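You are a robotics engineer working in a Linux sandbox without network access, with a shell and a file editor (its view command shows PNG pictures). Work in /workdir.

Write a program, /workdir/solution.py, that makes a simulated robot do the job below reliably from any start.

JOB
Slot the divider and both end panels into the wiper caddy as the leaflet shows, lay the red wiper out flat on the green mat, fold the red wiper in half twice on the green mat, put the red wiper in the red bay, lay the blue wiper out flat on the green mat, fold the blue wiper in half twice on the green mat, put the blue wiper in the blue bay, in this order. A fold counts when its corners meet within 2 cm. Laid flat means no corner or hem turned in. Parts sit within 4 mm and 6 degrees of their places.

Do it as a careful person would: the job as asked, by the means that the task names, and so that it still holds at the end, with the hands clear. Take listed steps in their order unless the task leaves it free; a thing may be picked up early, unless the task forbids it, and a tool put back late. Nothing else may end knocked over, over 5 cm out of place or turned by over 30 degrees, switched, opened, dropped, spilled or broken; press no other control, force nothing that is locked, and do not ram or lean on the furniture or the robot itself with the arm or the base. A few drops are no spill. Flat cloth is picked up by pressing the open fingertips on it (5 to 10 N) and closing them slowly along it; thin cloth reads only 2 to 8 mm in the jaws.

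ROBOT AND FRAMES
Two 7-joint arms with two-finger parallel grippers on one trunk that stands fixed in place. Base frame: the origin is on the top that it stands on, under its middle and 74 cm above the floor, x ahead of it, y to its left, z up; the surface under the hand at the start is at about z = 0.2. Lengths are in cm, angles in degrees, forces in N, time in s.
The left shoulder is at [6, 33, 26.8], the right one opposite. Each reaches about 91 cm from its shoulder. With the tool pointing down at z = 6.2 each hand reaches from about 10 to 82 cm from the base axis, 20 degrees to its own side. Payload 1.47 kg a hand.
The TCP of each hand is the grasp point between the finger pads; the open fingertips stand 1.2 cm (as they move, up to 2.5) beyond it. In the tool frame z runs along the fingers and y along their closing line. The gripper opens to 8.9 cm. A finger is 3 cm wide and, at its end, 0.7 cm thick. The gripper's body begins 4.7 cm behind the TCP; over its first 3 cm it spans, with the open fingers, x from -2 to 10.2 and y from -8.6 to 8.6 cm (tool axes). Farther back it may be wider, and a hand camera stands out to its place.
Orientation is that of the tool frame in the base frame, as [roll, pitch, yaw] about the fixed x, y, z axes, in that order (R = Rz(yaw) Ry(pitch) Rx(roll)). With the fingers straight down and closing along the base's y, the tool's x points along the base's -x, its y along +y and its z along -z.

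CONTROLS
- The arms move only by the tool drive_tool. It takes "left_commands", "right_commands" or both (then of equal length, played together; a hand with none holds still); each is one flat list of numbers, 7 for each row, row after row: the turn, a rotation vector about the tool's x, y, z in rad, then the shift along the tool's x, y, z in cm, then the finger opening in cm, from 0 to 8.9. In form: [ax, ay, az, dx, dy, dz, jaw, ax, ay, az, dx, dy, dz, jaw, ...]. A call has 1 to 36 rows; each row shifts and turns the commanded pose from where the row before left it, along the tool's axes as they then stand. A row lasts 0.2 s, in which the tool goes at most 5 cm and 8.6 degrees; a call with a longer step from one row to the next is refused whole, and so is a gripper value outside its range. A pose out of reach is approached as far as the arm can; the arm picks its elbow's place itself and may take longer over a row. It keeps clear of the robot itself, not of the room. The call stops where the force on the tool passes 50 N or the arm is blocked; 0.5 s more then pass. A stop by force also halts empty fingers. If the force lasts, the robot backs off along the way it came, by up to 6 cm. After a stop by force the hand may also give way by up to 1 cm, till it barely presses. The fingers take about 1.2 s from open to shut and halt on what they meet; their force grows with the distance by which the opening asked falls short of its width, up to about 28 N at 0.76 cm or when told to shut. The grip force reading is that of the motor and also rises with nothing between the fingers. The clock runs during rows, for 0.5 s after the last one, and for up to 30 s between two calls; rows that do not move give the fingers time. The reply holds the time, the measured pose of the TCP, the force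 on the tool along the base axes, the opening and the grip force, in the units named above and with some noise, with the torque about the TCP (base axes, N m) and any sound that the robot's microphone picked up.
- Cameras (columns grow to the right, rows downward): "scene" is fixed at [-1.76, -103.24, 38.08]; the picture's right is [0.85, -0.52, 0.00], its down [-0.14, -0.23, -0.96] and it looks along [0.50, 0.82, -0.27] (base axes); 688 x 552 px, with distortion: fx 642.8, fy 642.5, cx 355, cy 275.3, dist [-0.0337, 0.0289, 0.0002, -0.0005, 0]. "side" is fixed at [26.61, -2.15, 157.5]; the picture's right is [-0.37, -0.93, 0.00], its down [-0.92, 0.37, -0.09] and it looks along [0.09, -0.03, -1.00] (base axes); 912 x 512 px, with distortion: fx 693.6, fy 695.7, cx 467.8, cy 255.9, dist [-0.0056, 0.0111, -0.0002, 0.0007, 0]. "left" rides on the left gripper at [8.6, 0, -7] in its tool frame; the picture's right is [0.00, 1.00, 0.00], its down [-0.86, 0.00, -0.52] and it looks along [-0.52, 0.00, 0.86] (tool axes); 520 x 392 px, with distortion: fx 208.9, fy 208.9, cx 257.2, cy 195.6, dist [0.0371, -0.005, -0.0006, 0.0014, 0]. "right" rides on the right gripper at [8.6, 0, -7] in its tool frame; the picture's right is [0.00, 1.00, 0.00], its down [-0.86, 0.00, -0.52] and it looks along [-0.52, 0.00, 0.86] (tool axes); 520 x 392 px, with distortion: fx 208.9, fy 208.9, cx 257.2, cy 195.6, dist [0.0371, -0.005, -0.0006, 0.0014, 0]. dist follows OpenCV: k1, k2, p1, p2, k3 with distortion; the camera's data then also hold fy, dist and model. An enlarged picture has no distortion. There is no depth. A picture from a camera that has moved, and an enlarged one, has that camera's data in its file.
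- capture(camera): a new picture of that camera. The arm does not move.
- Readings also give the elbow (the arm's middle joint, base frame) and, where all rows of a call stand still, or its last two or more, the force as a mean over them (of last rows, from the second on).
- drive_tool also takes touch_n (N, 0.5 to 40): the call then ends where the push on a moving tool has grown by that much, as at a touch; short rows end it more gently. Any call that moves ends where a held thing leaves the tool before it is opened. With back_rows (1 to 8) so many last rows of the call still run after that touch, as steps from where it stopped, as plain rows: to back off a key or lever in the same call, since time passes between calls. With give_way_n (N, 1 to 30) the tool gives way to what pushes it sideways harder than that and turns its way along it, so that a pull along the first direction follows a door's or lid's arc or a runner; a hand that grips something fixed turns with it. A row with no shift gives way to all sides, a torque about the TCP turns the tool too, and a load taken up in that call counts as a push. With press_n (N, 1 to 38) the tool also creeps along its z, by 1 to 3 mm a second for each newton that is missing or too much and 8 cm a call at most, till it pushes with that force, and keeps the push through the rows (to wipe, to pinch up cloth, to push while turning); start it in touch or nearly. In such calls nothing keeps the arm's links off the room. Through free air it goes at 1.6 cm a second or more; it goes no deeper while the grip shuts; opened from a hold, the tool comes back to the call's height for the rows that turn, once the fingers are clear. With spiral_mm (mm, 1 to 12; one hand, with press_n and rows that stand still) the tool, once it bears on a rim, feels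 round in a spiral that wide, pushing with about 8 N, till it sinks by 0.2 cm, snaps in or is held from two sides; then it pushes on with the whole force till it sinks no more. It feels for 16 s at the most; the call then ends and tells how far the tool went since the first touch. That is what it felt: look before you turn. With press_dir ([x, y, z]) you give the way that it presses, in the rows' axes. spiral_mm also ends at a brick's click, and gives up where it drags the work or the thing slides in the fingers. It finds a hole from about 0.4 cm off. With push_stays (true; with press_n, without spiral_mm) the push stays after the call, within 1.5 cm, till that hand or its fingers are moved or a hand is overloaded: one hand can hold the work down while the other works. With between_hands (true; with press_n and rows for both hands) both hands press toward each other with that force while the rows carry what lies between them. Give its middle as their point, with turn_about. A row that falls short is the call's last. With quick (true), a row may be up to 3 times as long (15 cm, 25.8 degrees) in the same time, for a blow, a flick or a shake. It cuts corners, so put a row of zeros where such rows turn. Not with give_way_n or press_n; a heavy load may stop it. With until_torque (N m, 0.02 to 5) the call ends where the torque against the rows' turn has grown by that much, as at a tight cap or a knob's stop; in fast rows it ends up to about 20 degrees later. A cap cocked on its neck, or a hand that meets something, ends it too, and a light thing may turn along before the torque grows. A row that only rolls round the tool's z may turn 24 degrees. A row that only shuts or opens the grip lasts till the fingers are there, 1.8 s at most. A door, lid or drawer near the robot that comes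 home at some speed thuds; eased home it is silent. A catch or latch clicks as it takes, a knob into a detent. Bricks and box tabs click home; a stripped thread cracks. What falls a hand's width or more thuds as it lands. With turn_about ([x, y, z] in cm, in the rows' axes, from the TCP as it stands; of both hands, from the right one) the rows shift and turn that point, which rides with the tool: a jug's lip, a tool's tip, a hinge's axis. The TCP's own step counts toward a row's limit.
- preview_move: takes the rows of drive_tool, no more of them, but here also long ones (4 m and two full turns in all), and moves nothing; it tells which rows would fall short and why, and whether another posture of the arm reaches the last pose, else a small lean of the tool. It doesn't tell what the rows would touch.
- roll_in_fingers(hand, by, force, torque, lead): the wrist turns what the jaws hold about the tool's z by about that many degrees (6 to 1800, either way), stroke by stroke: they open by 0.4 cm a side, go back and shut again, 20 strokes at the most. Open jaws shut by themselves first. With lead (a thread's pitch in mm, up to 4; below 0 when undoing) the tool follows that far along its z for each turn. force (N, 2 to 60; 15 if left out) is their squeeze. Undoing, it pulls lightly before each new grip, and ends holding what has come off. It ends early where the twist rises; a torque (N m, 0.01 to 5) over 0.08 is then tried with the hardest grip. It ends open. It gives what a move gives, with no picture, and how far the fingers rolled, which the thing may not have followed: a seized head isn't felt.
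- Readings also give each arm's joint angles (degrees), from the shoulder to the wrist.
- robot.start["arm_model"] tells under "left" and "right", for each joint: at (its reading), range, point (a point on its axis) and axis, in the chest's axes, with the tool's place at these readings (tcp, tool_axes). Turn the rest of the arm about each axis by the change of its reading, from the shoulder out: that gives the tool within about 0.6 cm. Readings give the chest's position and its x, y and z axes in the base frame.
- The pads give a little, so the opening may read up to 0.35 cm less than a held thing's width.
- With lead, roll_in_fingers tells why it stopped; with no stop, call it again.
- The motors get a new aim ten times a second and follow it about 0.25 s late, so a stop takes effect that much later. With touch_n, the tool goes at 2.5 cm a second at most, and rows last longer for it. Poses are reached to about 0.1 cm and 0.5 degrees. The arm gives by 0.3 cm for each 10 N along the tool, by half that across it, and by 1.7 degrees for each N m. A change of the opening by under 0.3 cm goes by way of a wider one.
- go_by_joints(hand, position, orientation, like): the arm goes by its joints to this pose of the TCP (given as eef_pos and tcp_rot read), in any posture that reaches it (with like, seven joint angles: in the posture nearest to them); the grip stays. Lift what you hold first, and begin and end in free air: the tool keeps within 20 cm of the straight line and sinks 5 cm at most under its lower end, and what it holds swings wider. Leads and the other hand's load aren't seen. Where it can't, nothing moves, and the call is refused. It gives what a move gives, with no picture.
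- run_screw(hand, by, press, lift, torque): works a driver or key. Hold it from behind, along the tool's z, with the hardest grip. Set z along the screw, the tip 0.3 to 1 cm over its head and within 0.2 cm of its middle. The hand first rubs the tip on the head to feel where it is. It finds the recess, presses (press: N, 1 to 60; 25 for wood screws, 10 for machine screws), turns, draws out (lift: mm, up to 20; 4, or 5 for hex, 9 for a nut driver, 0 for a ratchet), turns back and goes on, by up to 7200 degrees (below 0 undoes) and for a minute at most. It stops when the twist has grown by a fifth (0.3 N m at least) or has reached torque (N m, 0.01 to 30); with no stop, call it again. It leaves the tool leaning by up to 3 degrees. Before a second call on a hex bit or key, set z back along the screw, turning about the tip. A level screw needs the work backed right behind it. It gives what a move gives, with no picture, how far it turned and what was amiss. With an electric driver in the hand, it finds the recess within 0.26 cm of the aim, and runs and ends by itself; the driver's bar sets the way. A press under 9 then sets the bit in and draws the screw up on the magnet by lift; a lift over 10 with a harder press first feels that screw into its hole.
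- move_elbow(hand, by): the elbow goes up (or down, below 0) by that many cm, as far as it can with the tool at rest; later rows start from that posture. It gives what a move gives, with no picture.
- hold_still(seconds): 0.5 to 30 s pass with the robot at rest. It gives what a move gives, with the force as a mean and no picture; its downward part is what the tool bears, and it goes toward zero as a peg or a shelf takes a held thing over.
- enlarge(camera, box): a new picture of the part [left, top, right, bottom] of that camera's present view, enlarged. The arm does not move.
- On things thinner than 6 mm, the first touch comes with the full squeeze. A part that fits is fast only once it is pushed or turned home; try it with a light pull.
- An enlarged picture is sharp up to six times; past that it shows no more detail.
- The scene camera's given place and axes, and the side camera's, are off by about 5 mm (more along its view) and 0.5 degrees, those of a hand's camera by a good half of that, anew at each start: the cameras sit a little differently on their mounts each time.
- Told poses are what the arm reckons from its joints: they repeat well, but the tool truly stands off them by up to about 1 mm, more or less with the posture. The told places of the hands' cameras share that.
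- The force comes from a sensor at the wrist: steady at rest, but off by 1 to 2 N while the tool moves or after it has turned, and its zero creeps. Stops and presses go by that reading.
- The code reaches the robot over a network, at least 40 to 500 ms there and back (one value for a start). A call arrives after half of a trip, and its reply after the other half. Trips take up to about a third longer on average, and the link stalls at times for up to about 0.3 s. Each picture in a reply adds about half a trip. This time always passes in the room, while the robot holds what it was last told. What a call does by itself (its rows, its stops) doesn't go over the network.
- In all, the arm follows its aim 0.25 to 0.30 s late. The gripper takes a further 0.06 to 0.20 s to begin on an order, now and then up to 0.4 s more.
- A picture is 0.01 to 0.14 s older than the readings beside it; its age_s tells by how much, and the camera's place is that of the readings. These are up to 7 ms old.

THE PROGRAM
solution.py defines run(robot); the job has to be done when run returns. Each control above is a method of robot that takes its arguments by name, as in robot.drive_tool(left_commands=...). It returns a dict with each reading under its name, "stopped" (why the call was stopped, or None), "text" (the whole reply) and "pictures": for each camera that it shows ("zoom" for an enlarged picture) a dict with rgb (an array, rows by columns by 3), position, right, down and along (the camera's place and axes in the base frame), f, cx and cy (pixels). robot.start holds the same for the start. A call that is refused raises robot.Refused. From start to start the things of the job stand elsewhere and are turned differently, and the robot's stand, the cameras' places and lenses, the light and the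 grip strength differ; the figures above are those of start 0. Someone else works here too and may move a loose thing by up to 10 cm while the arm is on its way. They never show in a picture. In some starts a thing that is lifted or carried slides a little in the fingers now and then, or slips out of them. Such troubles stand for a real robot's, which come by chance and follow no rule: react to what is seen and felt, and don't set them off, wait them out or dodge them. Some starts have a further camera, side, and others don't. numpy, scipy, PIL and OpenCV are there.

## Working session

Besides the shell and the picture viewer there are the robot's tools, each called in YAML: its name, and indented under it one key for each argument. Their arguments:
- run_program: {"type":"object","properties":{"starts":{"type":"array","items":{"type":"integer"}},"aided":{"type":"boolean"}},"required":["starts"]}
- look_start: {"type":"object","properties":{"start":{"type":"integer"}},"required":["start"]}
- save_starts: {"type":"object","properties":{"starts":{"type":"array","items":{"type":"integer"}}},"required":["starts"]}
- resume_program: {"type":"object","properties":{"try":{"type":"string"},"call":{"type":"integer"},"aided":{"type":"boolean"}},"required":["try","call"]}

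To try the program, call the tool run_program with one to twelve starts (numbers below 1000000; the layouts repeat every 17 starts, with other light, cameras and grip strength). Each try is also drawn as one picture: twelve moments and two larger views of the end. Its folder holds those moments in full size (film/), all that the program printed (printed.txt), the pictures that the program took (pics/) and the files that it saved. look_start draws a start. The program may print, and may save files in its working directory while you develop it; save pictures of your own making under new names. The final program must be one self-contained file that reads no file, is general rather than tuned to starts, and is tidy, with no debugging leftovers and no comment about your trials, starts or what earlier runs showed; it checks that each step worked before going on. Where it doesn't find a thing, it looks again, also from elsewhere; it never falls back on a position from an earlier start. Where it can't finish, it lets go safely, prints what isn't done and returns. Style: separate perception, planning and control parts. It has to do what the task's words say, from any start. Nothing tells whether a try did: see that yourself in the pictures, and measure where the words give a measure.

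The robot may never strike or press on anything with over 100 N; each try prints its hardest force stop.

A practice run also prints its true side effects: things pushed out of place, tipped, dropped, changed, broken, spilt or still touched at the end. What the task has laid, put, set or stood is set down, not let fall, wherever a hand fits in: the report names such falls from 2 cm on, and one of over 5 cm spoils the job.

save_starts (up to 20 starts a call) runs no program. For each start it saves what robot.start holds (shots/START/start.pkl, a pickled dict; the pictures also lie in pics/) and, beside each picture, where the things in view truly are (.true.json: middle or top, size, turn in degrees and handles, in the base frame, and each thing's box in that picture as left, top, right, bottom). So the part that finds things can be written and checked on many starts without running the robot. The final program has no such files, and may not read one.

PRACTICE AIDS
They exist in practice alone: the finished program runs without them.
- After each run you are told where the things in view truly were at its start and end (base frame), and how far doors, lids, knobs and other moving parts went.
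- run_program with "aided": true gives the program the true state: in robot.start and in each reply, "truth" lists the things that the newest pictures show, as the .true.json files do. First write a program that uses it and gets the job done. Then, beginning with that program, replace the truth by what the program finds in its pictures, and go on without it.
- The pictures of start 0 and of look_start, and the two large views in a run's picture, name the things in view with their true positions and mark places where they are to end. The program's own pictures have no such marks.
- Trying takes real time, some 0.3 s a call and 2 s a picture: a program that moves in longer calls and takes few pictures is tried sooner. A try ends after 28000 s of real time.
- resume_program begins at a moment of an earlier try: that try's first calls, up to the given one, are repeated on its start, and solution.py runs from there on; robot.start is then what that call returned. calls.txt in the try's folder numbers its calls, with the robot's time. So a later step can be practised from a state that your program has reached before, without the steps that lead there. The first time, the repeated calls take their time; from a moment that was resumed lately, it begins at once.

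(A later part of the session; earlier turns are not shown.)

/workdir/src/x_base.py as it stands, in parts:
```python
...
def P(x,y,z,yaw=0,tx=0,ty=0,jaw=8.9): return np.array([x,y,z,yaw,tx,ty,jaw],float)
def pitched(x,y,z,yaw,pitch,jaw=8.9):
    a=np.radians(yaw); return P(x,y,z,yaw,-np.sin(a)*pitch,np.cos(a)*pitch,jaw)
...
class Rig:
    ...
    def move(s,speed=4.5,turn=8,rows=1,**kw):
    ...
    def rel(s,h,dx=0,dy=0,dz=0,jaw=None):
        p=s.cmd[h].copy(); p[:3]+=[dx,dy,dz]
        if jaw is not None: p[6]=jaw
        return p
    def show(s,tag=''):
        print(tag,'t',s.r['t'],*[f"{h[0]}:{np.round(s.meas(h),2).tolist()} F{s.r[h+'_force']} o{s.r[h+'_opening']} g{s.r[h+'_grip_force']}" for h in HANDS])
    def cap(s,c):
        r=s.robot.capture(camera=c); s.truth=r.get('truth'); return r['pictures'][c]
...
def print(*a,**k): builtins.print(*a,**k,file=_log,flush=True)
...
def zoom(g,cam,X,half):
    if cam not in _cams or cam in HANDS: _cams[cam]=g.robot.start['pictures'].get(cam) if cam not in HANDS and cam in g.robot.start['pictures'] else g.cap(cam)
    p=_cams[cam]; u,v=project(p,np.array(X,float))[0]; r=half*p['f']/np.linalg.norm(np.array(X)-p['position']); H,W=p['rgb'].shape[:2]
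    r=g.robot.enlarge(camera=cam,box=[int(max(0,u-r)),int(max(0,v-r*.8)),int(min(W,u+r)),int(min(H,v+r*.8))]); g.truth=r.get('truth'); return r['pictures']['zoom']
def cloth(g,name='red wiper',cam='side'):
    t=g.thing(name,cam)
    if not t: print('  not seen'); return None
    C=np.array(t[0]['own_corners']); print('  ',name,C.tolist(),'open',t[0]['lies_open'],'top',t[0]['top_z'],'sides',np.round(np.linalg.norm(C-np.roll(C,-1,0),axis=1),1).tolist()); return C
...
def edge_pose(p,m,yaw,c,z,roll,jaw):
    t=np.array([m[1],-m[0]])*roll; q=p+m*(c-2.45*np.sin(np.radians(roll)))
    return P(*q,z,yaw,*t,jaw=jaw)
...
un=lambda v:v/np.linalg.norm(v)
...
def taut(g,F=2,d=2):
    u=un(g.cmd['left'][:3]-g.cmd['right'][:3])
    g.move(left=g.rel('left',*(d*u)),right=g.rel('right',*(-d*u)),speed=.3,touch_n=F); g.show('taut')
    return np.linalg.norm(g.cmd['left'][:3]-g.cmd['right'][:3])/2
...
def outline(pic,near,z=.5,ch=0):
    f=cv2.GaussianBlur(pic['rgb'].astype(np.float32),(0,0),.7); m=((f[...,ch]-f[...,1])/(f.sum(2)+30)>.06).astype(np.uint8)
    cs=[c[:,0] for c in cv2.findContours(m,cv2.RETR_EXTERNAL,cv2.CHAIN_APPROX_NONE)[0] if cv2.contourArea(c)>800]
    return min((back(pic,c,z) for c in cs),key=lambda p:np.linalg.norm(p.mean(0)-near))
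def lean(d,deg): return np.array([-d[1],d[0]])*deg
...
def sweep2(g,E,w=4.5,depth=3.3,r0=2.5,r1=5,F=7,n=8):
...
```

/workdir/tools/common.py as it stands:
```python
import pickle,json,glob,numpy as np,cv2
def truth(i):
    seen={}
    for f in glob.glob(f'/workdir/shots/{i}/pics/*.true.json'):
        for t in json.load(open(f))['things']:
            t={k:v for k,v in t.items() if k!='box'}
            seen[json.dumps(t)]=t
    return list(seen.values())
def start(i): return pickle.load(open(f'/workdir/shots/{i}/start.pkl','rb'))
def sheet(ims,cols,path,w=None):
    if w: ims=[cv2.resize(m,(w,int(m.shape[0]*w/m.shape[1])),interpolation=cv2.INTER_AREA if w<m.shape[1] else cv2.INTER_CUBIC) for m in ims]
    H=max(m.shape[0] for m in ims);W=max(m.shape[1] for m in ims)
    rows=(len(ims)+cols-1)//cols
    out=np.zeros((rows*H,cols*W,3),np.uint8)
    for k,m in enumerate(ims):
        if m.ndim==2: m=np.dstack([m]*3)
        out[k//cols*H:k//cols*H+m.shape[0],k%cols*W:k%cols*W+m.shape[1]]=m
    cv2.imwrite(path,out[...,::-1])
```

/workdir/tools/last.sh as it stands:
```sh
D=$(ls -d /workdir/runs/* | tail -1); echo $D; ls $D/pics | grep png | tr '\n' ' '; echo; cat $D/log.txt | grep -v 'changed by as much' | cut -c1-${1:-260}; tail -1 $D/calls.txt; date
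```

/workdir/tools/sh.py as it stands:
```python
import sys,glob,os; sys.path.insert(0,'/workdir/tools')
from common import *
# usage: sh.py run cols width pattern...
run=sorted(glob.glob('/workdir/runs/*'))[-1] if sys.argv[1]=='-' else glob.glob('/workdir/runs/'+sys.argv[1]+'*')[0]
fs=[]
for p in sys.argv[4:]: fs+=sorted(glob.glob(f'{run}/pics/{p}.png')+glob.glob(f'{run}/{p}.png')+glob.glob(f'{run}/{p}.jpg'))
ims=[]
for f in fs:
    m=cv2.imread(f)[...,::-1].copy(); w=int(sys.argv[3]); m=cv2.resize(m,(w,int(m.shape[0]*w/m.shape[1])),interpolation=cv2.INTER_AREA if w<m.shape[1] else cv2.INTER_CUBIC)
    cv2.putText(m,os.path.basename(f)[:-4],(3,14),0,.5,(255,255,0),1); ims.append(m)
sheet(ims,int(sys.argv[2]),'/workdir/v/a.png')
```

View /workdir/v/a.png

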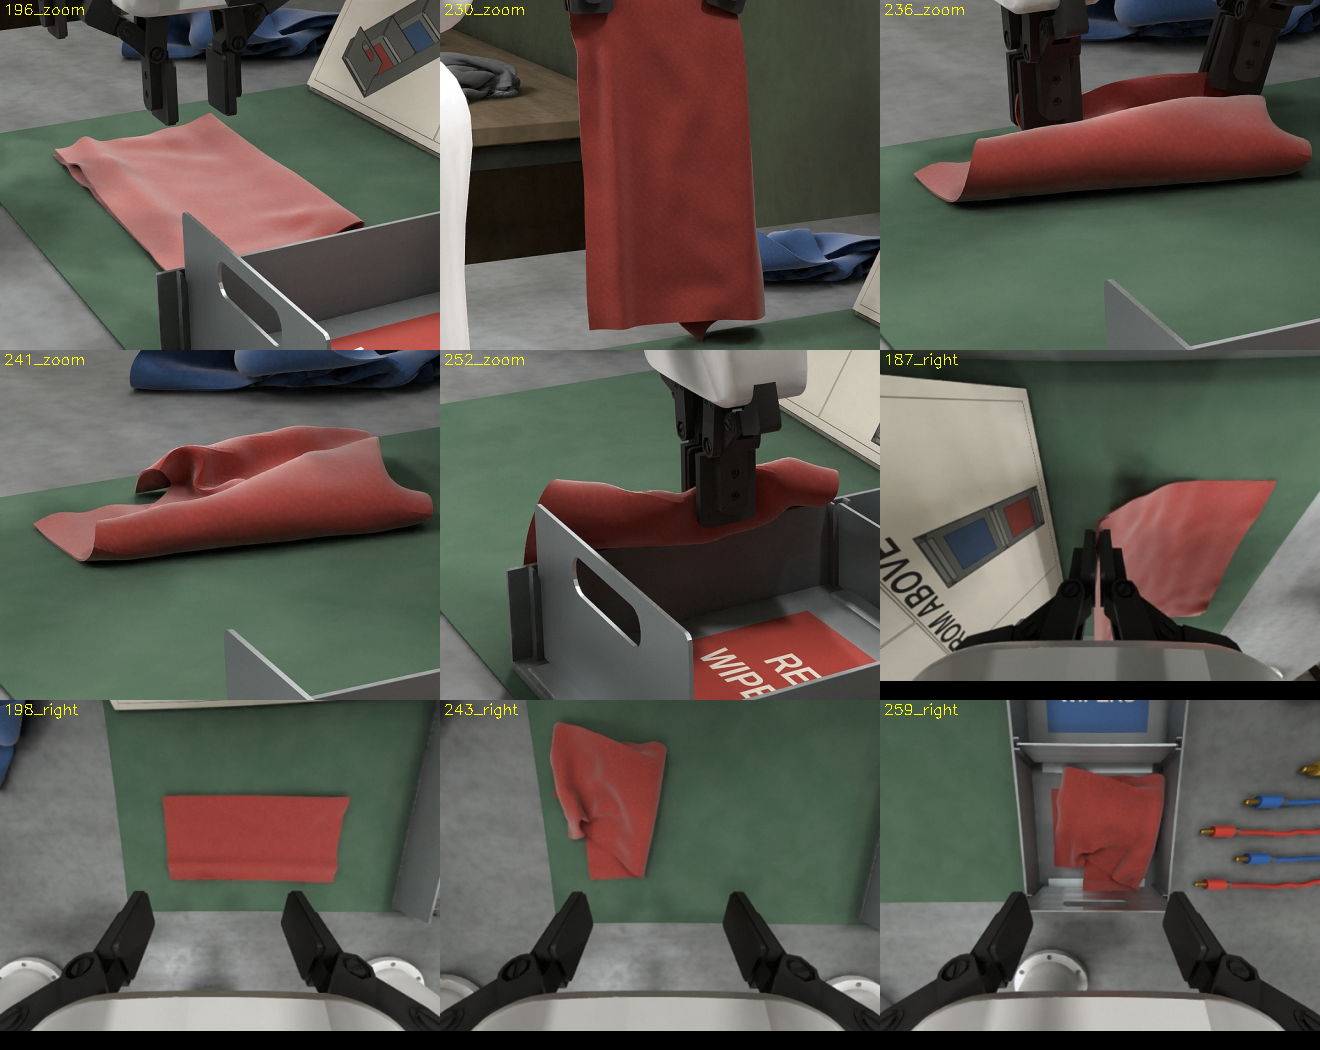

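```bash
cd /workdir && sed -n 156,168p runs/021_start0/calls.txt | tr '\n' ';' && cat >> src/x_base.py <<'EOF'
def at(g,E,spec,z=None):
    # spec: hand -> (outer pad, inner pad, roll)
    o={}
    for h,(a,b,r) in spec.items():
        o[h]=edge_pose(*E[h][:3],(a+b)/2,g.cmd[h][2] if z is None else z,r,b-a); o[h][4:6]+=E[h][3]
    return o
def peek(g,h): g.robot.enlarge(camera=h,box=[170,160,350,296])
def deep(g,E,h,other=None,look=True):
    def S(a,b,r,c=1.7,d=4.9): return {h:(a,b,r),**({other:(c,d,0)} if other else {})}
    g.move(**at(g,E,S(-.7,4.8,-4),6),speed=3,rows=3); g.move(**at(g,E,S(-.7,4.8,-4),2.8),rows=3)
    g.move(**{k:g.rel(k) for k in E},rows=3,press_n=5)
    g.move(**at(g,E,S(1.5,7,-4)),rows=6,press_n=5)
    g.move(**at(g,E,S(1.5,7,.7)),rows=5,press_n=7); g.show('staggered')
    if look: peek(g,h)
    g.move(**at(g,E,S(3.2,5.9,1,3.2,4.9)),rows=10,press_n=7)
    if look: peek(g,h)
    g.move(**at(g,E,S(4.8,4.8,1.5,4.9,4.9)),rows=12,press_n=7); g.move(**{k:g.rel(k,jaw=0) for k in E},rows=2); g.show('shut')
    if look: peek(g,h)
def spread(g,out,w):
    g.move(**{h:g.rel(h) for h in out},rows=4,press_n=4); g.move(**{h:g.rel(h,*(out[h]*w/2),jaw=w) for h in out},rows=10,press_n=4); g.show('open')
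    g.move(**{h:g.rel(h,dz=9) for h in out})
EOF
cat > exp/e16.py <<'EOF'
def run(robot):
    g=Rig(robot); C=cloth(g)[:,:2]; Z=np.zeros(2)
    e=un(C[0]+C[1]-C[2]-C[3]); m=np.array([e[1],-e[0]]); a=np.degrees(np.arctan2(m[1],m[0]))
    h='right'; g.move(right=P(30,-18,14,-180,jaw=5.5)); g.move(right=P(30,-18,14,a,jaw=5.5))
    E={h:(C[2]+2*m,e,a,Z)}; deep(g,E,h); p=g.cmd[h].copy()
    g.move(right=g.rel(h,dz=5,dy=1),speed=1.5); cloth(g); peek(g,h)
    p[2]=3.3; p[4:6]=0; g.move(right=p,speed=1.5); peek(g,h); spread(g,{h:-e},3.6); C=cloth(g)[:,:2]; peek(g,h)
    c=(C[0]+C[1])/2; top=C[1]@e-c@e
    Y={'left':0,'right':-180}; S={'left':-1,'right':1}; T={'left':Z,'right':lean(m,20)}
    g.move(left=P(28,20,14,0,jaw=5.5),right=P(44,-8,14,-180,jaw=3.2))
    E={'left':(c+2*m+top*e,-e,a,T['left']),'right':(c+12.9*m+top*e,-e,a-180,T['right'])}
    g.move(**{h:P(*E[h][0],12,E[h][2],*T[h],jaw=4.5) for h in Y})
    deep(g,E,'left','right')
    d=np.linalg.norm(g.cmd['left'][:2]-g.cmd['right'][:2])/2
    path=lambda pts:{h:[P(35+S[h]*d,y,z,Y[h],0,20*(h=='right'),jaw=0) for y,z in pts] for h in Y}
    g.move(**path([(-2,10),(-3,24),(0,29.5),(12,29.5)]),speed=2); d=taut(g,1.5,1.)-.1; cloth(g,cam='scene'); zoom(g,'scene',[36,12,15],18)
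    g.move(**path([(12,26.3),(8,24.3),(-3,21.3),(-13,12)]),speed=1.5); C=cloth(g)[:,:2]; g.cap('left')
    t=(C[2]+C[3])/2+[2,-4.5]
    g.move(**{h:[P(t[0]+(h=='right')*2*d,t[1]-a,z,Y[h],0,20*(h=='right'),jaw=0) for a,z in ((6,11.5),(2,8),(0,5),(0,3.5))] for h in Y},speed=1.5); g.show('over'); cloth(g); peek(g,'left')
    spread(g,{h:np.array([0,1.]) for h in Y},3.6); C=cloth(g)[:,:2]; zoom(g,'scene',[36,0,2],11); g.cap('left')
    g.move(left=P(25,30,25,0),right=pitched(30,-2,16,-180,20)); O=outline(g.cap('right'),[36,-2]); h='right'
    k=O[abs(O[:,0]-O[:,0].mean())<2]; b=np.array([(O[:,0].min()+O[:,0].max())/2,k[:,1].min()]); print('spine2',b,O.min(0),O.max(0))
    sweep2(g,{h:(b,np.array([0,1.]),-180,np.zeros(2))},w=5.2,depth=4)
    g.move(right=[P(b[0],b[1]+1,6,-180,jaw=0),P(32.6,-25,7,-180,jaw=0),P(32.6,-29,10.5,-180,jaw=0),P(32.6,-35,10.5,-180,jaw=0)],speed=1.5); cloth(g)
    g.move(right=[P(32.6,y,z,-180,jaw=0) for y,z in ((-42,9),(-45.5,7),(-45.8,4.6))],speed=1.2); g.show('in'); cloth(g)
    g.move(right=g.rel(h,jaw=3,dy=-1.2),rows=4); g.move(right=g.rel(h,dz=14)); cloth(g)
    g.move(right=pitched(27,-41,18,-180,20)); g.cap(h)
EOF
cat src/x_base.py exp/e16.py > solution.py
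```

```text
156 210.6 s capture;157 211.8 s drive_tool;158 214.5 s drive_tool;159 215.9 s drive_tool;160 215.9 s capture;161 216.0 s capture;162 216.1 s enlarge;163 223.8 s drive_tool;164 223.8 s capture;165 225.4 s drive_tool;166 225.4 s preview_move;167 225.5 s preview_move;168 225.5 s preview_move;
```

```bash
cd /workdir && ls && cat src/x_base.py && cat exp/e16.py
```

```text
exp
pics
runs
shots
solution.py
src
start0
tools
v
import numpy as np, cv2, time, pickle
from scipy.spatial.transform import Rotation as Rot
HANDS=('left','right')
DOWN=Rot.from_euler('xyz',[180,0,180],degrees=True)
def rot_of(p):
    return Rot.from_rotvec([p[4],p[5],0],degrees=True)*Rot.from_euler('z',p[3],degrees=True)*DOWN
def pose_of(pos,R,near_yaw):
    z=R.apply([0,0,1.]); ax=np.cross([0,0,-1.],z); s=np.linalg.norm(ax)
    t=ax/s*np.degrees(np.arctan2(s,-z[2])) if s>1e-9 else np.zeros(3)
    x=(Rot.from_rotvec(t,degrees=True).inv()*R*DOWN.inv()).apply([1.,0,0])
    yaw=np.degrees(np.arctan2(x[1],x[0])); yaw=near_yaw+(yaw-near_yaw+180)%360-180
    return np.array([*pos,yaw,t[0],t[1]])
def P(x,y,z,yaw=0,tx=0,ty=0,jaw=8.9): return np.array([x,y,z,yaw,tx,ty,jaw],float)
def pitched(x,y,z,yaw,pitch,jaw=8.9):
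    a=np.radians(yaw); return P(x,y,z,yaw,-np.sin(a)*pitch,np.cos(a)*pitch,jaw)
def to_rows(ps):
    out=[]
    for a,b in zip(ps[:-1],ps[1:]):
        Ra=rot_of(a)
        out+=[*(Ra.inv()*rot_of(b)).as_rotvec(),*Ra.inv().apply(b[:3]-a[:3]),float(np.clip(b[6],0,8.9))]
    return [float(v) for v in out]
class Rig:
    def __init__(s,robot):
        s.robot=robot; s.r=robot.start; s.cmd={}
        for h in HANDS:
            q7=s.r[h+'_joint angles'][6]; p=s.r[h+'_eef_pos']; sg=1 if h=='left' else -1
            az=np.degrees(np.arctan2(p[1]-33*sg,p[0]-6))
            s.cmd[h]=P(0,0,0,az+sg*(180+q7)); s.cmd[h][6]=8.9 if s.r[h+'_opening']>8.5 else (0 if s.r[h+'_opening']<.9 else s.r[h+'_opening']); s.sync(h)
    def meas(s,h): return pose_of(s.r[h+'_eef_pos'],Rot.from_euler('xyz',s.r[h+'_tcp_rot'],degrees=True),s.cmd[h][3])
    def sync(s,h): s.cmd[h][:6]=s.meas(h)
    def move(s,speed=4.5,turn=8,rows=1,**kw):
        paths={h:np.atleast_2d(kw.pop(h)) for h in HANDS if h in kw}
        seq={h:[s.cmd[h].copy()] for h in paths}
        for k in range(len(next(iter(paths.values())))):
            n=rows
            for h in paths:
                d=paths[h][k]-seq[h][-1]
                n=max(n,np.linalg.norm(d[:3])/speed,(abs(d[3])+np.linalg.norm(d[4:6]))/turn)
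            n=int(np.ceil(n-1e-6))
            for h in paths:
                a=seq[h][-1]; seq[h]+=[a+(paths[h][k]-a)*(i+1)/n for i in range(n)]
        N=len(next(iter(seq.values())))-1
        for i in range(0,N,36):
            s.r=s.robot.drive_tool(**{h+'_commands':to_rows(seq[h][i:i+37]) for h in seq},**kw)
            for h in seq:
                s.cmd[h]=seq[h][min(i+36,N)].copy()
                if s.r['stopped'] or 'press_n' in kw or np.linalg.norm(s.meas(h)[:3]-s.cmd[h][:3])>1: s.sync(h)
            extra=[l for l in s.r['text'].split('\n') if not l.startswith(('t:','left_','right_','chest','left joints','right joints'))]
            if extra: print('   !',s.r['t'],extra)
            if 'other arm' in s.r['text'] or s.r['stopped'] and 'touch_n' not in kw: raise RuntimeError(s.r['stopped'])
            if s.r['stopped']: break
        return s.r
    def rel(s,h,dx=0,dy=0,dz=0,jaw=None):
        p=s.cmd[h].copy(); p[:3]+=[dx,dy,dz]
        if jaw is not None: p[6]=jaw
        return p
    def show(s,tag=''):
        print(tag,'t',s.r['t'],*[f"{h[0]}:{np.round(s.meas(h),2).tolist()} F{s.r[h+'_force']} o{s.r[h+'_opening']} g{s.r[h+'_grip_force']}" for h in HANDS])
    def cap(s,c):
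        r=s.robot.capture(camera=c); s.truth=r.get('truth'); return r['pictures'][c]
    def thing(s,name,cam='side'):
        s.cap(cam); T=s.truth; T=T['things'] if isinstance(T,dict) else T
        return [t for t in T if t['name']==name]
import builtins
_log=open('log.txt','w')
def print(*a,**k): builtins.print(*a,**k,file=_log,flush=True)
def project(pic,X):
    d=np.atleast_2d(X)-pic['position']; z=d@pic['along']
    return np.stack([pic['cx']+pic['f']*(d@pic['right'])/z,pic['cy']+pic['f']*(d@pic['down'])/z],-1)
_cams={}
def zoom(g,cam,X,half):
    if cam not in _cams or cam in HANDS: _cams[cam]=g.robot.start['pictures'].get(cam) if cam not in HANDS and cam in g.robot.start['pictures'] else g.cap(cam)
    p=_cams[cam]; u,v=project(p,np.array(X,float))[0]; r=half*p['f']/np.linalg.norm(np.array(X)-p['position']); H,W=p['rgb'].shape[:2]
    r=g.robot.enlarge(camera=cam,box=[int(max(0,u-r)),int(max(0,v-r*.8)),int(min(W,u+r)),int(min(H,v+r*.8))]); g.truth=r.get('truth'); return r['pictures']['zoom']
def cloth(g,name='red wiper',cam='side'):
    t=g.thing(name,cam)
    if not t: print('  not seen'); return None
    C=np.array(t[0]['own_corners']); print('  ',name,C.tolist(),'open',t[0]['lies_open'],'top',t[0]['top_z'],'sides',np.round(np.linalg.norm(C-np.roll(C,-1,0),axis=1),1).tolist()); return C
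def pinch(g,poses,w=3,z0=3.8,zc=2.9):
    g.move(**{h:P(*p[:2],z0,p[2],jaw=w) for h,p in poses.items()},speed=3)
    g.move(**{h:P(*p[:2],zc,p[2],jaw=w) for h,p in poses.items()},rows=2)
    g.move(**{h:g.rel(h) for h in poses},rows=3,press_n=7); g.show('pressed')
    g.move(**{h:g.rel(h,jaw=0,dz=-.01) for h in poses},rows=1,press_n=7); g.show('shut')
def sweep(g,E,w=3.5,depth=2.3,r0=4,r1=8,F=7,n=8,keep=1.0):
    # E: hand -> (edge point, inward unit vector, yaw)
    def pose(h,c,z,roll,jaw):
        p,m,yaw=E[h]; t=np.array([m[1],-m[0]])*roll; q=p+m*(c-2.45*np.sin(np.radians(roll)))
        return P(*q,z,yaw,*t,jaw=jaw)
    c0=depth-w/2
    g.move(**{h:pose(h,c0,5,r0,w) for h in E},speed=3); g.move(**{h:pose(h,c0,2.9,r0,w) for h in E},rows=3)
    g.move(**{h:g.rel(h) for h in E},rows=3,press_n=F); g.show('pressed')
    g.move(**{h:pose(h,c0+keep*w/2,g.cmd[h][2],r1,0) for h in E},rows=n,press_n=F); g.show('shut')
def edge_pose(p,m,yaw,c,z,roll,jaw):
    t=np.array([m[1],-m[0]])*roll; q=p+m*(c-2.45*np.sin(np.radians(roll)))
    return P(*q,z,yaw,*t,jaw=jaw)
def stagger(g,E,w=5.5,gap=.3,s=2.0,back=2.0,r0=-3,r1=2,r2=4,F=6,n=8,look=None):
    A=lambda c,z,roll,jaw:{h:edge_pose(*E[h],c,g.cmd[h][2] if z is None else z,roll,jaw) for h in E}
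    c0=w/2-gap
    g.move(**A(c0,5.5,r0,w),speed=3,rows=3); g.move(**A(c0,2.9,r0,w),rows=3)
    g.move(**{h:g.rel(h) for h in E},rows=3,press_n=F)
    if s: g.move(**A(c0+s,None,r0,w),rows=5,press_n=F)
    if r1!=r0: g.move(**A(c0+s,None,r1,w),rows=4,press_n=F)
    g.show(' pressed')
    if look: look()
    g.move(**A(c0+s+w/2-back,None,r2,0),rows=n,press_n=F); g.show(' shut')
    return c0+s+w/2-back
un=lambda v:v/np.linalg.norm(v)
def grab(g,poses,w=3,z=2.9,F=7,n=6,pre=None):
    g.move(**{h:P(*p[:2],z+2.5,*p[2:],jaw=w) for h,p in poses.items()},speed=3,rows=3)
    g.move(**{h:P(*p[:2],z,*p[2:],jaw=w) for h,p in poses.items()},rows=3)
    g.move(**{h:g.rel(h) for h in poses},rows=3,press_n=F)
    if pre: g.move(**{h:g.rel(h,*pre[h]) for h in poses},rows=4,press_n=F)
    g.move(**{h:g.rel(h,jaw=0,dz=-.01) for h in poses},rows=n,press_n=F); g.show('shut')
def taut(g,F=2,d=2):
    u=un(g.cmd['left'][:3]-g.cmd['right'][:3])
    g.move(left=g.rel('left',*(d*u)),right=g.rel('right',*(-d*u)),speed=.3,touch_n=F); g.show('taut')
    return np.linalg.norm(g.cmd['left'][:3]-g.cmd['right'][:3])/2
def back(pic,uv,z):
    K=np.array([[pic['f'],0,pic['cx']],[0,pic.get('fy',pic['f']),pic['cy']],[0,0,1]])
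    n=cv2.undistortPoints(np.asarray(uv,np.float64).reshape(-1,1,2),K,np.array(pic.get('dist',[0]*5),float)).reshape(-1,2)
    d=n[:,:1]*np.array(pic['right'])+n[:,1:]*np.array(pic['down'])+np.array(pic['along']); o=np.array(pic['position'])
    return (o+d*((z-o[2])/d[:,2:]))[:,:2]
def outline(pic,near,z=.5,ch=0):
    f=cv2.GaussianBlur(pic['rgb'].astype(np.float32),(0,0),.7); m=((f[...,ch]-f[...,1])/(f.sum(2)+30)>.06).astype(np.uint8)
    cs=[c[:,0] for c in cv2.findContours(m,cv2.RETR_EXTERNAL,cv2.CHAIN_APPROX_NONE)[0] if cv2.contourArea(c)>800]
    return min((back(pic,c,z) for c in cs),key=lambda p:np.linalg.norm(p.mean(0)-near))
def lean(d,deg): return np.array([-d[1],d[0]])*deg
def tug(g,h,p,d,yaw,F=4):
    g.move(**{h:P(*p,8,yaw,jaw=.6)},rows=3); g.move(**{h:P(*p,3.1,yaw,jaw=.6)},speed=1.5)
    g.move(**{h:g.rel(h)},rows=3,press_n=F); g.move(**{h:g.rel(h,*d)},speed=.5,press_n=F); g.move(**{h:g.rel(h,dz=6)})
def sweep2(g,E,w=4.5,depth=3.3,r0=2.5,r1=5,F=7,n=8):
    # E: hand -> (edge point, inward unit vector, yaw, extra tilt)
    def A(c,z,roll,jaw):
        o={h:edge_pose(*E[h][:3],c,g.cmd[h][2] if z is None else z,roll,jaw) for h in E}
        for h in E: o[h][4:6]+=E[h][3]
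        return o
    c0=depth-w/2
    g.move(**A(c0,6,r0,w),speed=3,rows=3); g.move(**A(c0,2.8,r0,w),rows=3)
    g.move(**{h:g.rel(h) for h in E},rows=3,press_n=F); g.show('pressed')
    g.move(**A(depth,None,r1,0),rows=n,press_n=F); g.move(**{h:g.rel(h,jaw=0) for h in E},rows=2); g.show('shut')
def ok(g,**goal):
    r=g.robot.preview_move(**{h+'_commands':to_rows([g.cmd[h]]+[g.cmd[h]+(np.atleast_2d(p)[0]-g.cmd[h])*k for k in (.34,.67)]+list(np.atleast_2d(p))) for h,p in goal.items()})
    return r['text']
def at(g,E,spec,z=None):
    # spec: hand -> (outer pad, inner pad, roll)
    o={}
    for h,(a,b,r) in spec.items():
        o[h]=edge_pose(*E[h][:3],(a+b)/2,g.cmd[h][2] if z is None else z,r,b-a); o[h][4:6]+=E[h][3]
    return o
def peek(g,h): g.robot.enlarge(camera=h,box=[170,160,350,296])
def deep(g,E,h,other=None,look=True):
    def S(a,b,r,c=1.7,d=4.9): return {h:(a,b,r),**({other:(c,d,0)} if other else {})}
    g.move(**at(g,E,S(-.7,4.8,-4),6),speed=3,rows=3); g.move(**at(g,E,S(-.7,4.8,-4),2.8),rows=3)
    g.move(**{k:g.rel(k) for k in E},rows=3,press_n=5)
    g.move(**at(g,E,S(1.5,7,-4)),rows=6,press_n=5)
    g.move(**at(g,E,S(1.5,7,.7)),rows=5,press_n=7); g.show('staggered')
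    if look: peek(g,h)
    g.move(**at(g,E,S(3.2,5.9,1,3.2,4.9)),rows=10,press_n=7)
    if look: peek(g,h)
    g.move(**at(g,E,S(4.8,4.8,1.5,4.9,4.9)),rows=12,press_n=7); g.move(**{k:g.rel(k,jaw=0) for k in E},rows=2); g.show('shut')
    if look: peek(g,h)
def spread(g,out,w):
    g.move(**{h:g.rel(h) for h in out},rows=4,press_n=4); g.move(**{h:g.rel(h,*(out[h]*w/2),jaw=w) for h in out},rows=10,press_n=4); g.show('open')
    g.move(**{h:g.rel(h,dz=9) for h in out})
def run(robot):
    g=Rig(robot); C=cloth(g)[:,:2]; Z=np.zeros(2)
    e=un(C[0]+C[1]-C[2]-C[3]); m=np.array([e[1],-e[0]]); a=np.degrees(np.arctan2(m[1],m[0]))
    h='right'; g.move(right=P(30,-18,14,-180,jaw=5.5)); g.move(right=P(30,-18,14,a,jaw=5.5))
    E={h:(C[2]+2*m,e,a,Z)}; deep(g,E,h); p=g.cmd[h].copy()
    g.move(right=g.rel(h,dz=5,dy=1),speed=1.5); cloth(g); peek(g,h)
    p[2]=3.3; p[4:6]=0; g.move(right=p,speed=1.5); peek(g,h); spread(g,{h:-e},3.6); C=cloth(g)[:,:2]; peek(g,h)
    c=(C[0]+C[1])/2; top=C[1]@e-c@e
    Y={'left':0,'right':-180}; S={'left':-1,'right':1}; T={'left':Z,'right':lean(m,20)}
    g.move(left=P(28,20,14,0,jaw=5.5),right=P(44,-8,14,-180,jaw=3.2))
    E={'left':(c+2*m+top*e,-e,a,T['left']),'right':(c+12.9*m+top*e,-e,a-180,T['right'])}
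    g.move(**{h:P(*E[h][0],12,E[h][2],*T[h],jaw=4.5) for h in Y})
    deep(g,E,'left','right')
    d=np.linalg.norm(g.cmd['left'][:2]-g.cmd['right'][:2])/2
    path=lambda pts:{h:[P(35+S[h]*d,y,z,Y[h],0,20*(h=='right'),jaw=0) for y,z in pts] for h in Y}
    g.move(**path([(-2,10),(-3,24),(0,29.5),(12,29.5)]),speed=2); d=taut(g,1.5,1.)-.1; cloth(g,cam='scene'); zoom(g,'scene',[36,12,15],18)
    g.move(**path([(12,26.3),(8,24.3),(-3,21.3),(-13,12)]),speed=1.5); C=cloth(g)[:,:2]; g.cap('left')
    t=(C[2]+C[3])/2+[2,-4.5]
    g.move(**{h:[P(t[0]+(h=='right')*2*d,t[1]-a,z,Y[h],0,20*(h=='right'),jaw=0) for a,z in ((6,11.5),(2,8),(0,5),(0,3.5))] for h in Y},speed=1.5); g.show('over'); cloth(g); peek(g,'left')
    spread(g,{h:np.array([0,1.]) for h in Y},3.6); C=cloth(g)[:,:2]; zoom(g,'scene',[36,0,2],11); g.cap('left')
    g.move(left=P(25,30,25,0),right=pitched(30,-2,16,-180,20)); O=outline(g.cap('right'),[36,-2]); h='right'
    k=O[abs(O[:,0]-O[:,0].mean())<2]; b=np.array([(O[:,0].min()+O[:,0].max())/2,k[:,1].min()]); print('spine2',b,O.min(0),O.max(0))
    sweep2(g,{h:(b,np.array([0,1.]),-180,np.zeros(2))},w=5.2,depth=4)
    g.move(right=[P(b[0],b[1]+1,6,-180,jaw=0),P(32.6,-25,7,-180,jaw=0),P(32.6,-29,10.5,-180,jaw=0),P(32.6,-35,10.5,-180,jaw=0)],speed=1.5); cloth(g)
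    g.move(right=[P(32.6,y,z,-180,jaw=0) for y,z in ((-42,9),(-45.5,7),(-45.8,4.6))],speed=1.2); g.show('in'); cloth(g)
    g.move(right=g.rel(h,jaw=3,dy=-1.2),rows=4); g.move(right=g.rel(h,dz=14)); cloth(g)
    g.move(right=pitched(27,-41,18,-180,20)); g.cap(h)
```

resume_program:
  try: "021_start0"
  call: 164
  aided: true

```text
start 0: the program ran to its end; ended at 323 s after 70 calls; force stops 0; side effects: none; picture: runs/022_start0/film.png
truly, at the start (base frame, cm): caddy end panel middle [24.2, -4.3, 4.5], turned -141.0 degrees; caddy divider middle [24.1, -22.2, 2.7], turned 8.0 degrees; caddy end panel middle [41.3, -18.9, 4.5], turned -111.0 degrees; red wiper middle [25.8, 26.7, 1.8], its own corners [[33.6, 17.7, 0.1], [29.2, 27.1, 0.1], [24.3, 36.8, 0.1], [23.5, 18.6, 0.6]], 24% lying open; green mat top [47.3, -19.0, 0.2], turned 90.0 degrees; red bay top [32.6, -41.0, 0.6], turned 90.0 degrees; blue wiper middle [53.6, 26.9, 1.7], its own corners [[60.3, 21.1, 0.1], [55.9, 27.6, 0.1], [44.2, 37.1, 0.1], [54.5, 22.0, 2.5]], 24% lying open; blue bay top [50.4, -41.0, 0.6], turned 90.0 degrees; wiper caddy leaflet middle [61.0, -8.4, 13.5], turned -91.0 degrees; wiper caddy middle [41.5, -41.0, 3.0], turned -90.0 degrees
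truly, at the end (base frame, cm): caddy end panel middle [23.7, -40.9, 4.9], turned -90.0 degrees; caddy divider middle [41.5, -41.0, 3.1], turned 90.0 degrees; caddy end panel middle [59.3, -41.0, 4.9], turned 90.0 degrees; red wiper middle [32.8, -42.7, 1.2], its own corners [[26.7, -36.9, 1.2], [26.8, -35.7, 0.7], [25.1, -37.3, 0.9], [25.6, -36.9, 0.8]], 26% lying open; green mat top [47.3, -19.0, 0.2], turned 90.0 degrees; red bay top [32.6, -41.0, 0.6], turned 90.0 degrees; blue wiper middle [53.6, 26.9, 1.7], its own corners [[60.3, 21.1, 0.1], [55.9, 27.6, 0.1], [44.2, 37.1, 0.1], [54.5, 22.0, 2.5]], 24% lying open; blue bay top [50.4, -41.0, 0.6], turned 90.0 degrees; wiper caddy middle [41.5, -41.0, 3.0], turned -90.0 degrees; red hose plug middle [24.2, -58.6, 0.8], turned 0.0 degrees; red hose plug middle [32.2, -58.6, 0.8], turned 0.0 degrees; blue hose plug middle [28.2, -64.1, 0.8], turned 0.0 degrees; blue hose plug middle [36.2, -64.1, 0.8], turned 0.0 degrees; yellow hose plug middle [40.2, -70.6, 0.8], turned 0.0 degrees
```

```bash
cd /workdir && sh tools/last.sh 200; python tools/sh.py - 3 440 '*zoom*' '*right*' '*left*'
```

```text
/workdir/runs/022_start0
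200_right.png 201_side.png 210_zoom.png 212_zoom.png 215_zoom.png 218_side.png 219_zoom.png 221_zoom.png 225_side.png 226_zoom.png 235_zoom.png 237_zoom.png 241_zoom.png 244_scene.png 245_scene.png 246_zoom.png 248_side.png 249_left.png 251_side.png 252_zoom.png 256_side.png 257_zoom.png 258_left.png 261_right.png 268_side.png 271_side.png 274_side.png 276_right.png 
   red wiper [[27.3, 6.1, 0.7], [27.1, 5.9, 0.3], [26.7, -21.2, 0.3], [26.6, -21.4, 0.5]] open 0.49 top 1.5 sides [0.5, 27.1, 0.3, 27.5]
staggered t 239.1 l:[30.05, 25.03, 24.65, 0.0, -0.0, 0.4] F[-1.7, -0.7, -0.9] o8.75 g0.1 r:[28.86, -16.97, 2.54, -1.3, -0.0, -0.1] F[-0.6, -3.9, 9.3] o5.59 g2.6
shut t 247.5 l:[30.05, 25.04, 24.65, 0.0, -0.0, 0.5] F[-1.4, -0.9, -0.6] o8.75 g0.1 r:[28.74, -16.43, 2.94, -1.3, 2.0, 0.05] F[0.7, 2.2, 5.2] o1.05 g27.8
   red wiper [[27.2, 5.8, 0.8], [27.1, 5.8, 0.3], [26.2, -18.5, 0.3], [26.6, -15.8, 5.1]] open 0.46 top 6.7 sides [0.5, 24.3, 5.5, 22.0]
open t 254.6 l:[30.05, 25.04, 24.65, 0.0, -0.0, 0.5] F[-1.9, -1.2, -0.8] o8.75 g0.0 r:[28.69, -18.26, 2.96, -1.0, 0.1, -0.1] F[-0.2, 2.1, 2.8] o3.65 g1.1
   red wiper [[27.2, 5.8, 0.8], [27.1, 5.8, 0.3], [26.4, -18.8, 0.3], [26.7, -19.5, 0.3]] open 0.47 top 2.4 sides [0.5, 24.6, 0.8, 25.3]
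staggered t 270.2 l:[29.11, 1.61, 2.51, -0.9, -0.0, -0.1] F[-1.8, 4.0, 9.3] o5.64 g3.7 r:[40.05, 2.18, 3.07, -181.38, 0.38, 19.7] F[-1.9, -3.7, 9.8] o3.27 g1.6
shut t 279.5 l:[29.07, 0.99, 3.03, -1.2, -1.61, -0.27] F[-1.3, 0.3, 7.5] o0.81 g24.0 r:[39.9, 0.85, 3.1, -181.27, 0.82, 19.79] F[0.9, 0.1, 7.4] o0.35 g18.0
taut t 285.9 l:[29.33, 12.09, 29.2, 0.0, 0.0, 0.2] F[1.0, 0.1, 0.1] o0.41 g28.2 r:[40.3, 11.87, 29.09, -179.9, -0.04, 20.4] F[-0.6, 0.1, 0.0] o0.27 g27.7
   red wiper [[27.8, 12.2, 28.0], [27.0, 13.0, 26.2], [28.0, 11.3, 3.7], [29.9, 11.6, 3.5]] open 0.09 top 29.3 sides [2.1, 22.6, 1.9, 24.6]
   red wiper [[28.2, -12.9, 10.8], [27.4, -12.1, 9.0], [28.6, 5.9, 0.5], [28.7, 5.6, 0.3]] open 0.36 top 12.2 sides [2.1, 19.9, 0.4, 21.3]
over t 295.0 l:[30.74, 1.21, 3.66, 0.1, -0.1, -0.0] F[-0.2, 0.6, 2.9] o0.41 g28.3 r:[41.46, 1.24, 3.59, -179.98, -0.1, 20.1] F[0.0, -0.2, 0.0] o0.27 g28.2
   red wiper [[29.2, 1.3, 2.5], [28.4, 2.1, 0.7], [28.7, 6.0, 0.6], [28.7, 5.6, 0.3]] open 0.25 top 3.8 sides [2.1, 3.9, 0.5, 4.9]
open t 299.1 l:[30.7, 3.05, 3.1, 0.0, -0.1, 0.2] F[0.2, -0.9, 2.9] o3.59 g0.3 r:[41.38, 2.97, 3.16, -179.78, -0.17, 19.9] F[0.2, -1.6, 3.3] o3.65 g0.0
   red wiper [[28.4, 4.2, 1.6], [28.2, 5.8, 0.5], [28.7, 6.1, 0.5], [28.7, 5.6, 0.3]] open 0.26 top 2.7 sides [2.0, 0.6, 0.5, 1.9]
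spine2 [35.39176969 -7.38894201] [28.15534624 -7.39218267] [42.62819314  6.87923896]
pressed t 306.6 l:[24.82, 29.98, 24.86, 0.0, 0.1, -0.2] F[0.4, 0.3, 0.1] o8.88 g0.0 r:[35.3, -5.95, 2.59, -180.3, 2.7, 0.09] F[-2.7, -1.8, 9.9] o5.29 g2.0
shut t 310.3 l:[24.82, 29.98, 24.86, 0.0, 0.1, -0.2] F[0.5, 0.3, -0.1] o8.88 g0.2 r:[35.38, -3.8, 2.98, -179.89, 5.0, -0.29] F[-1.1, -1.8, 6.4] o0.35 g27.5
   red wiper [[26.7, -28.7, 1.8], [26.9, -28.9, 0.3], [25.7, -29.8, 0.9], [26.0, -29.4, 0.5]] open 0.15 top 10.5 sides [1.5, 1.6, 0.6, 1.6]
in t 319.0 l:[24.82, 29.98, 24.86, 0.0, 0.1, -0.2] F[0.2, 0.2, 0.3] o8.88 g0.0 r:[32.86, -45.77, 4.43, -179.7, -0.2, 0.2] F[0.7, -1.0, 1.4] o0.35 g27.9
   red wiper [[26.6, -36.9, 1.2], [26.8, -35.8, 0.7], [25.1, -37.4, 0.9], [25.6, -36.9, 0.8]] open 0.22 top 4.6 sides [1.2, 2.3, 0.7, 1.1]
   red wiper [[26.7, -36.9, 1.2], [26.8, -35.7, 0.7], [25.1, -37.3, 0.9], [25.6, -36.9, 0.8]] open 0.26 top 3.8 sides [1.3, 2.3, 0.6, 1.2]
234 323.3 s capture
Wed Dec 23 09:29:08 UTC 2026
```

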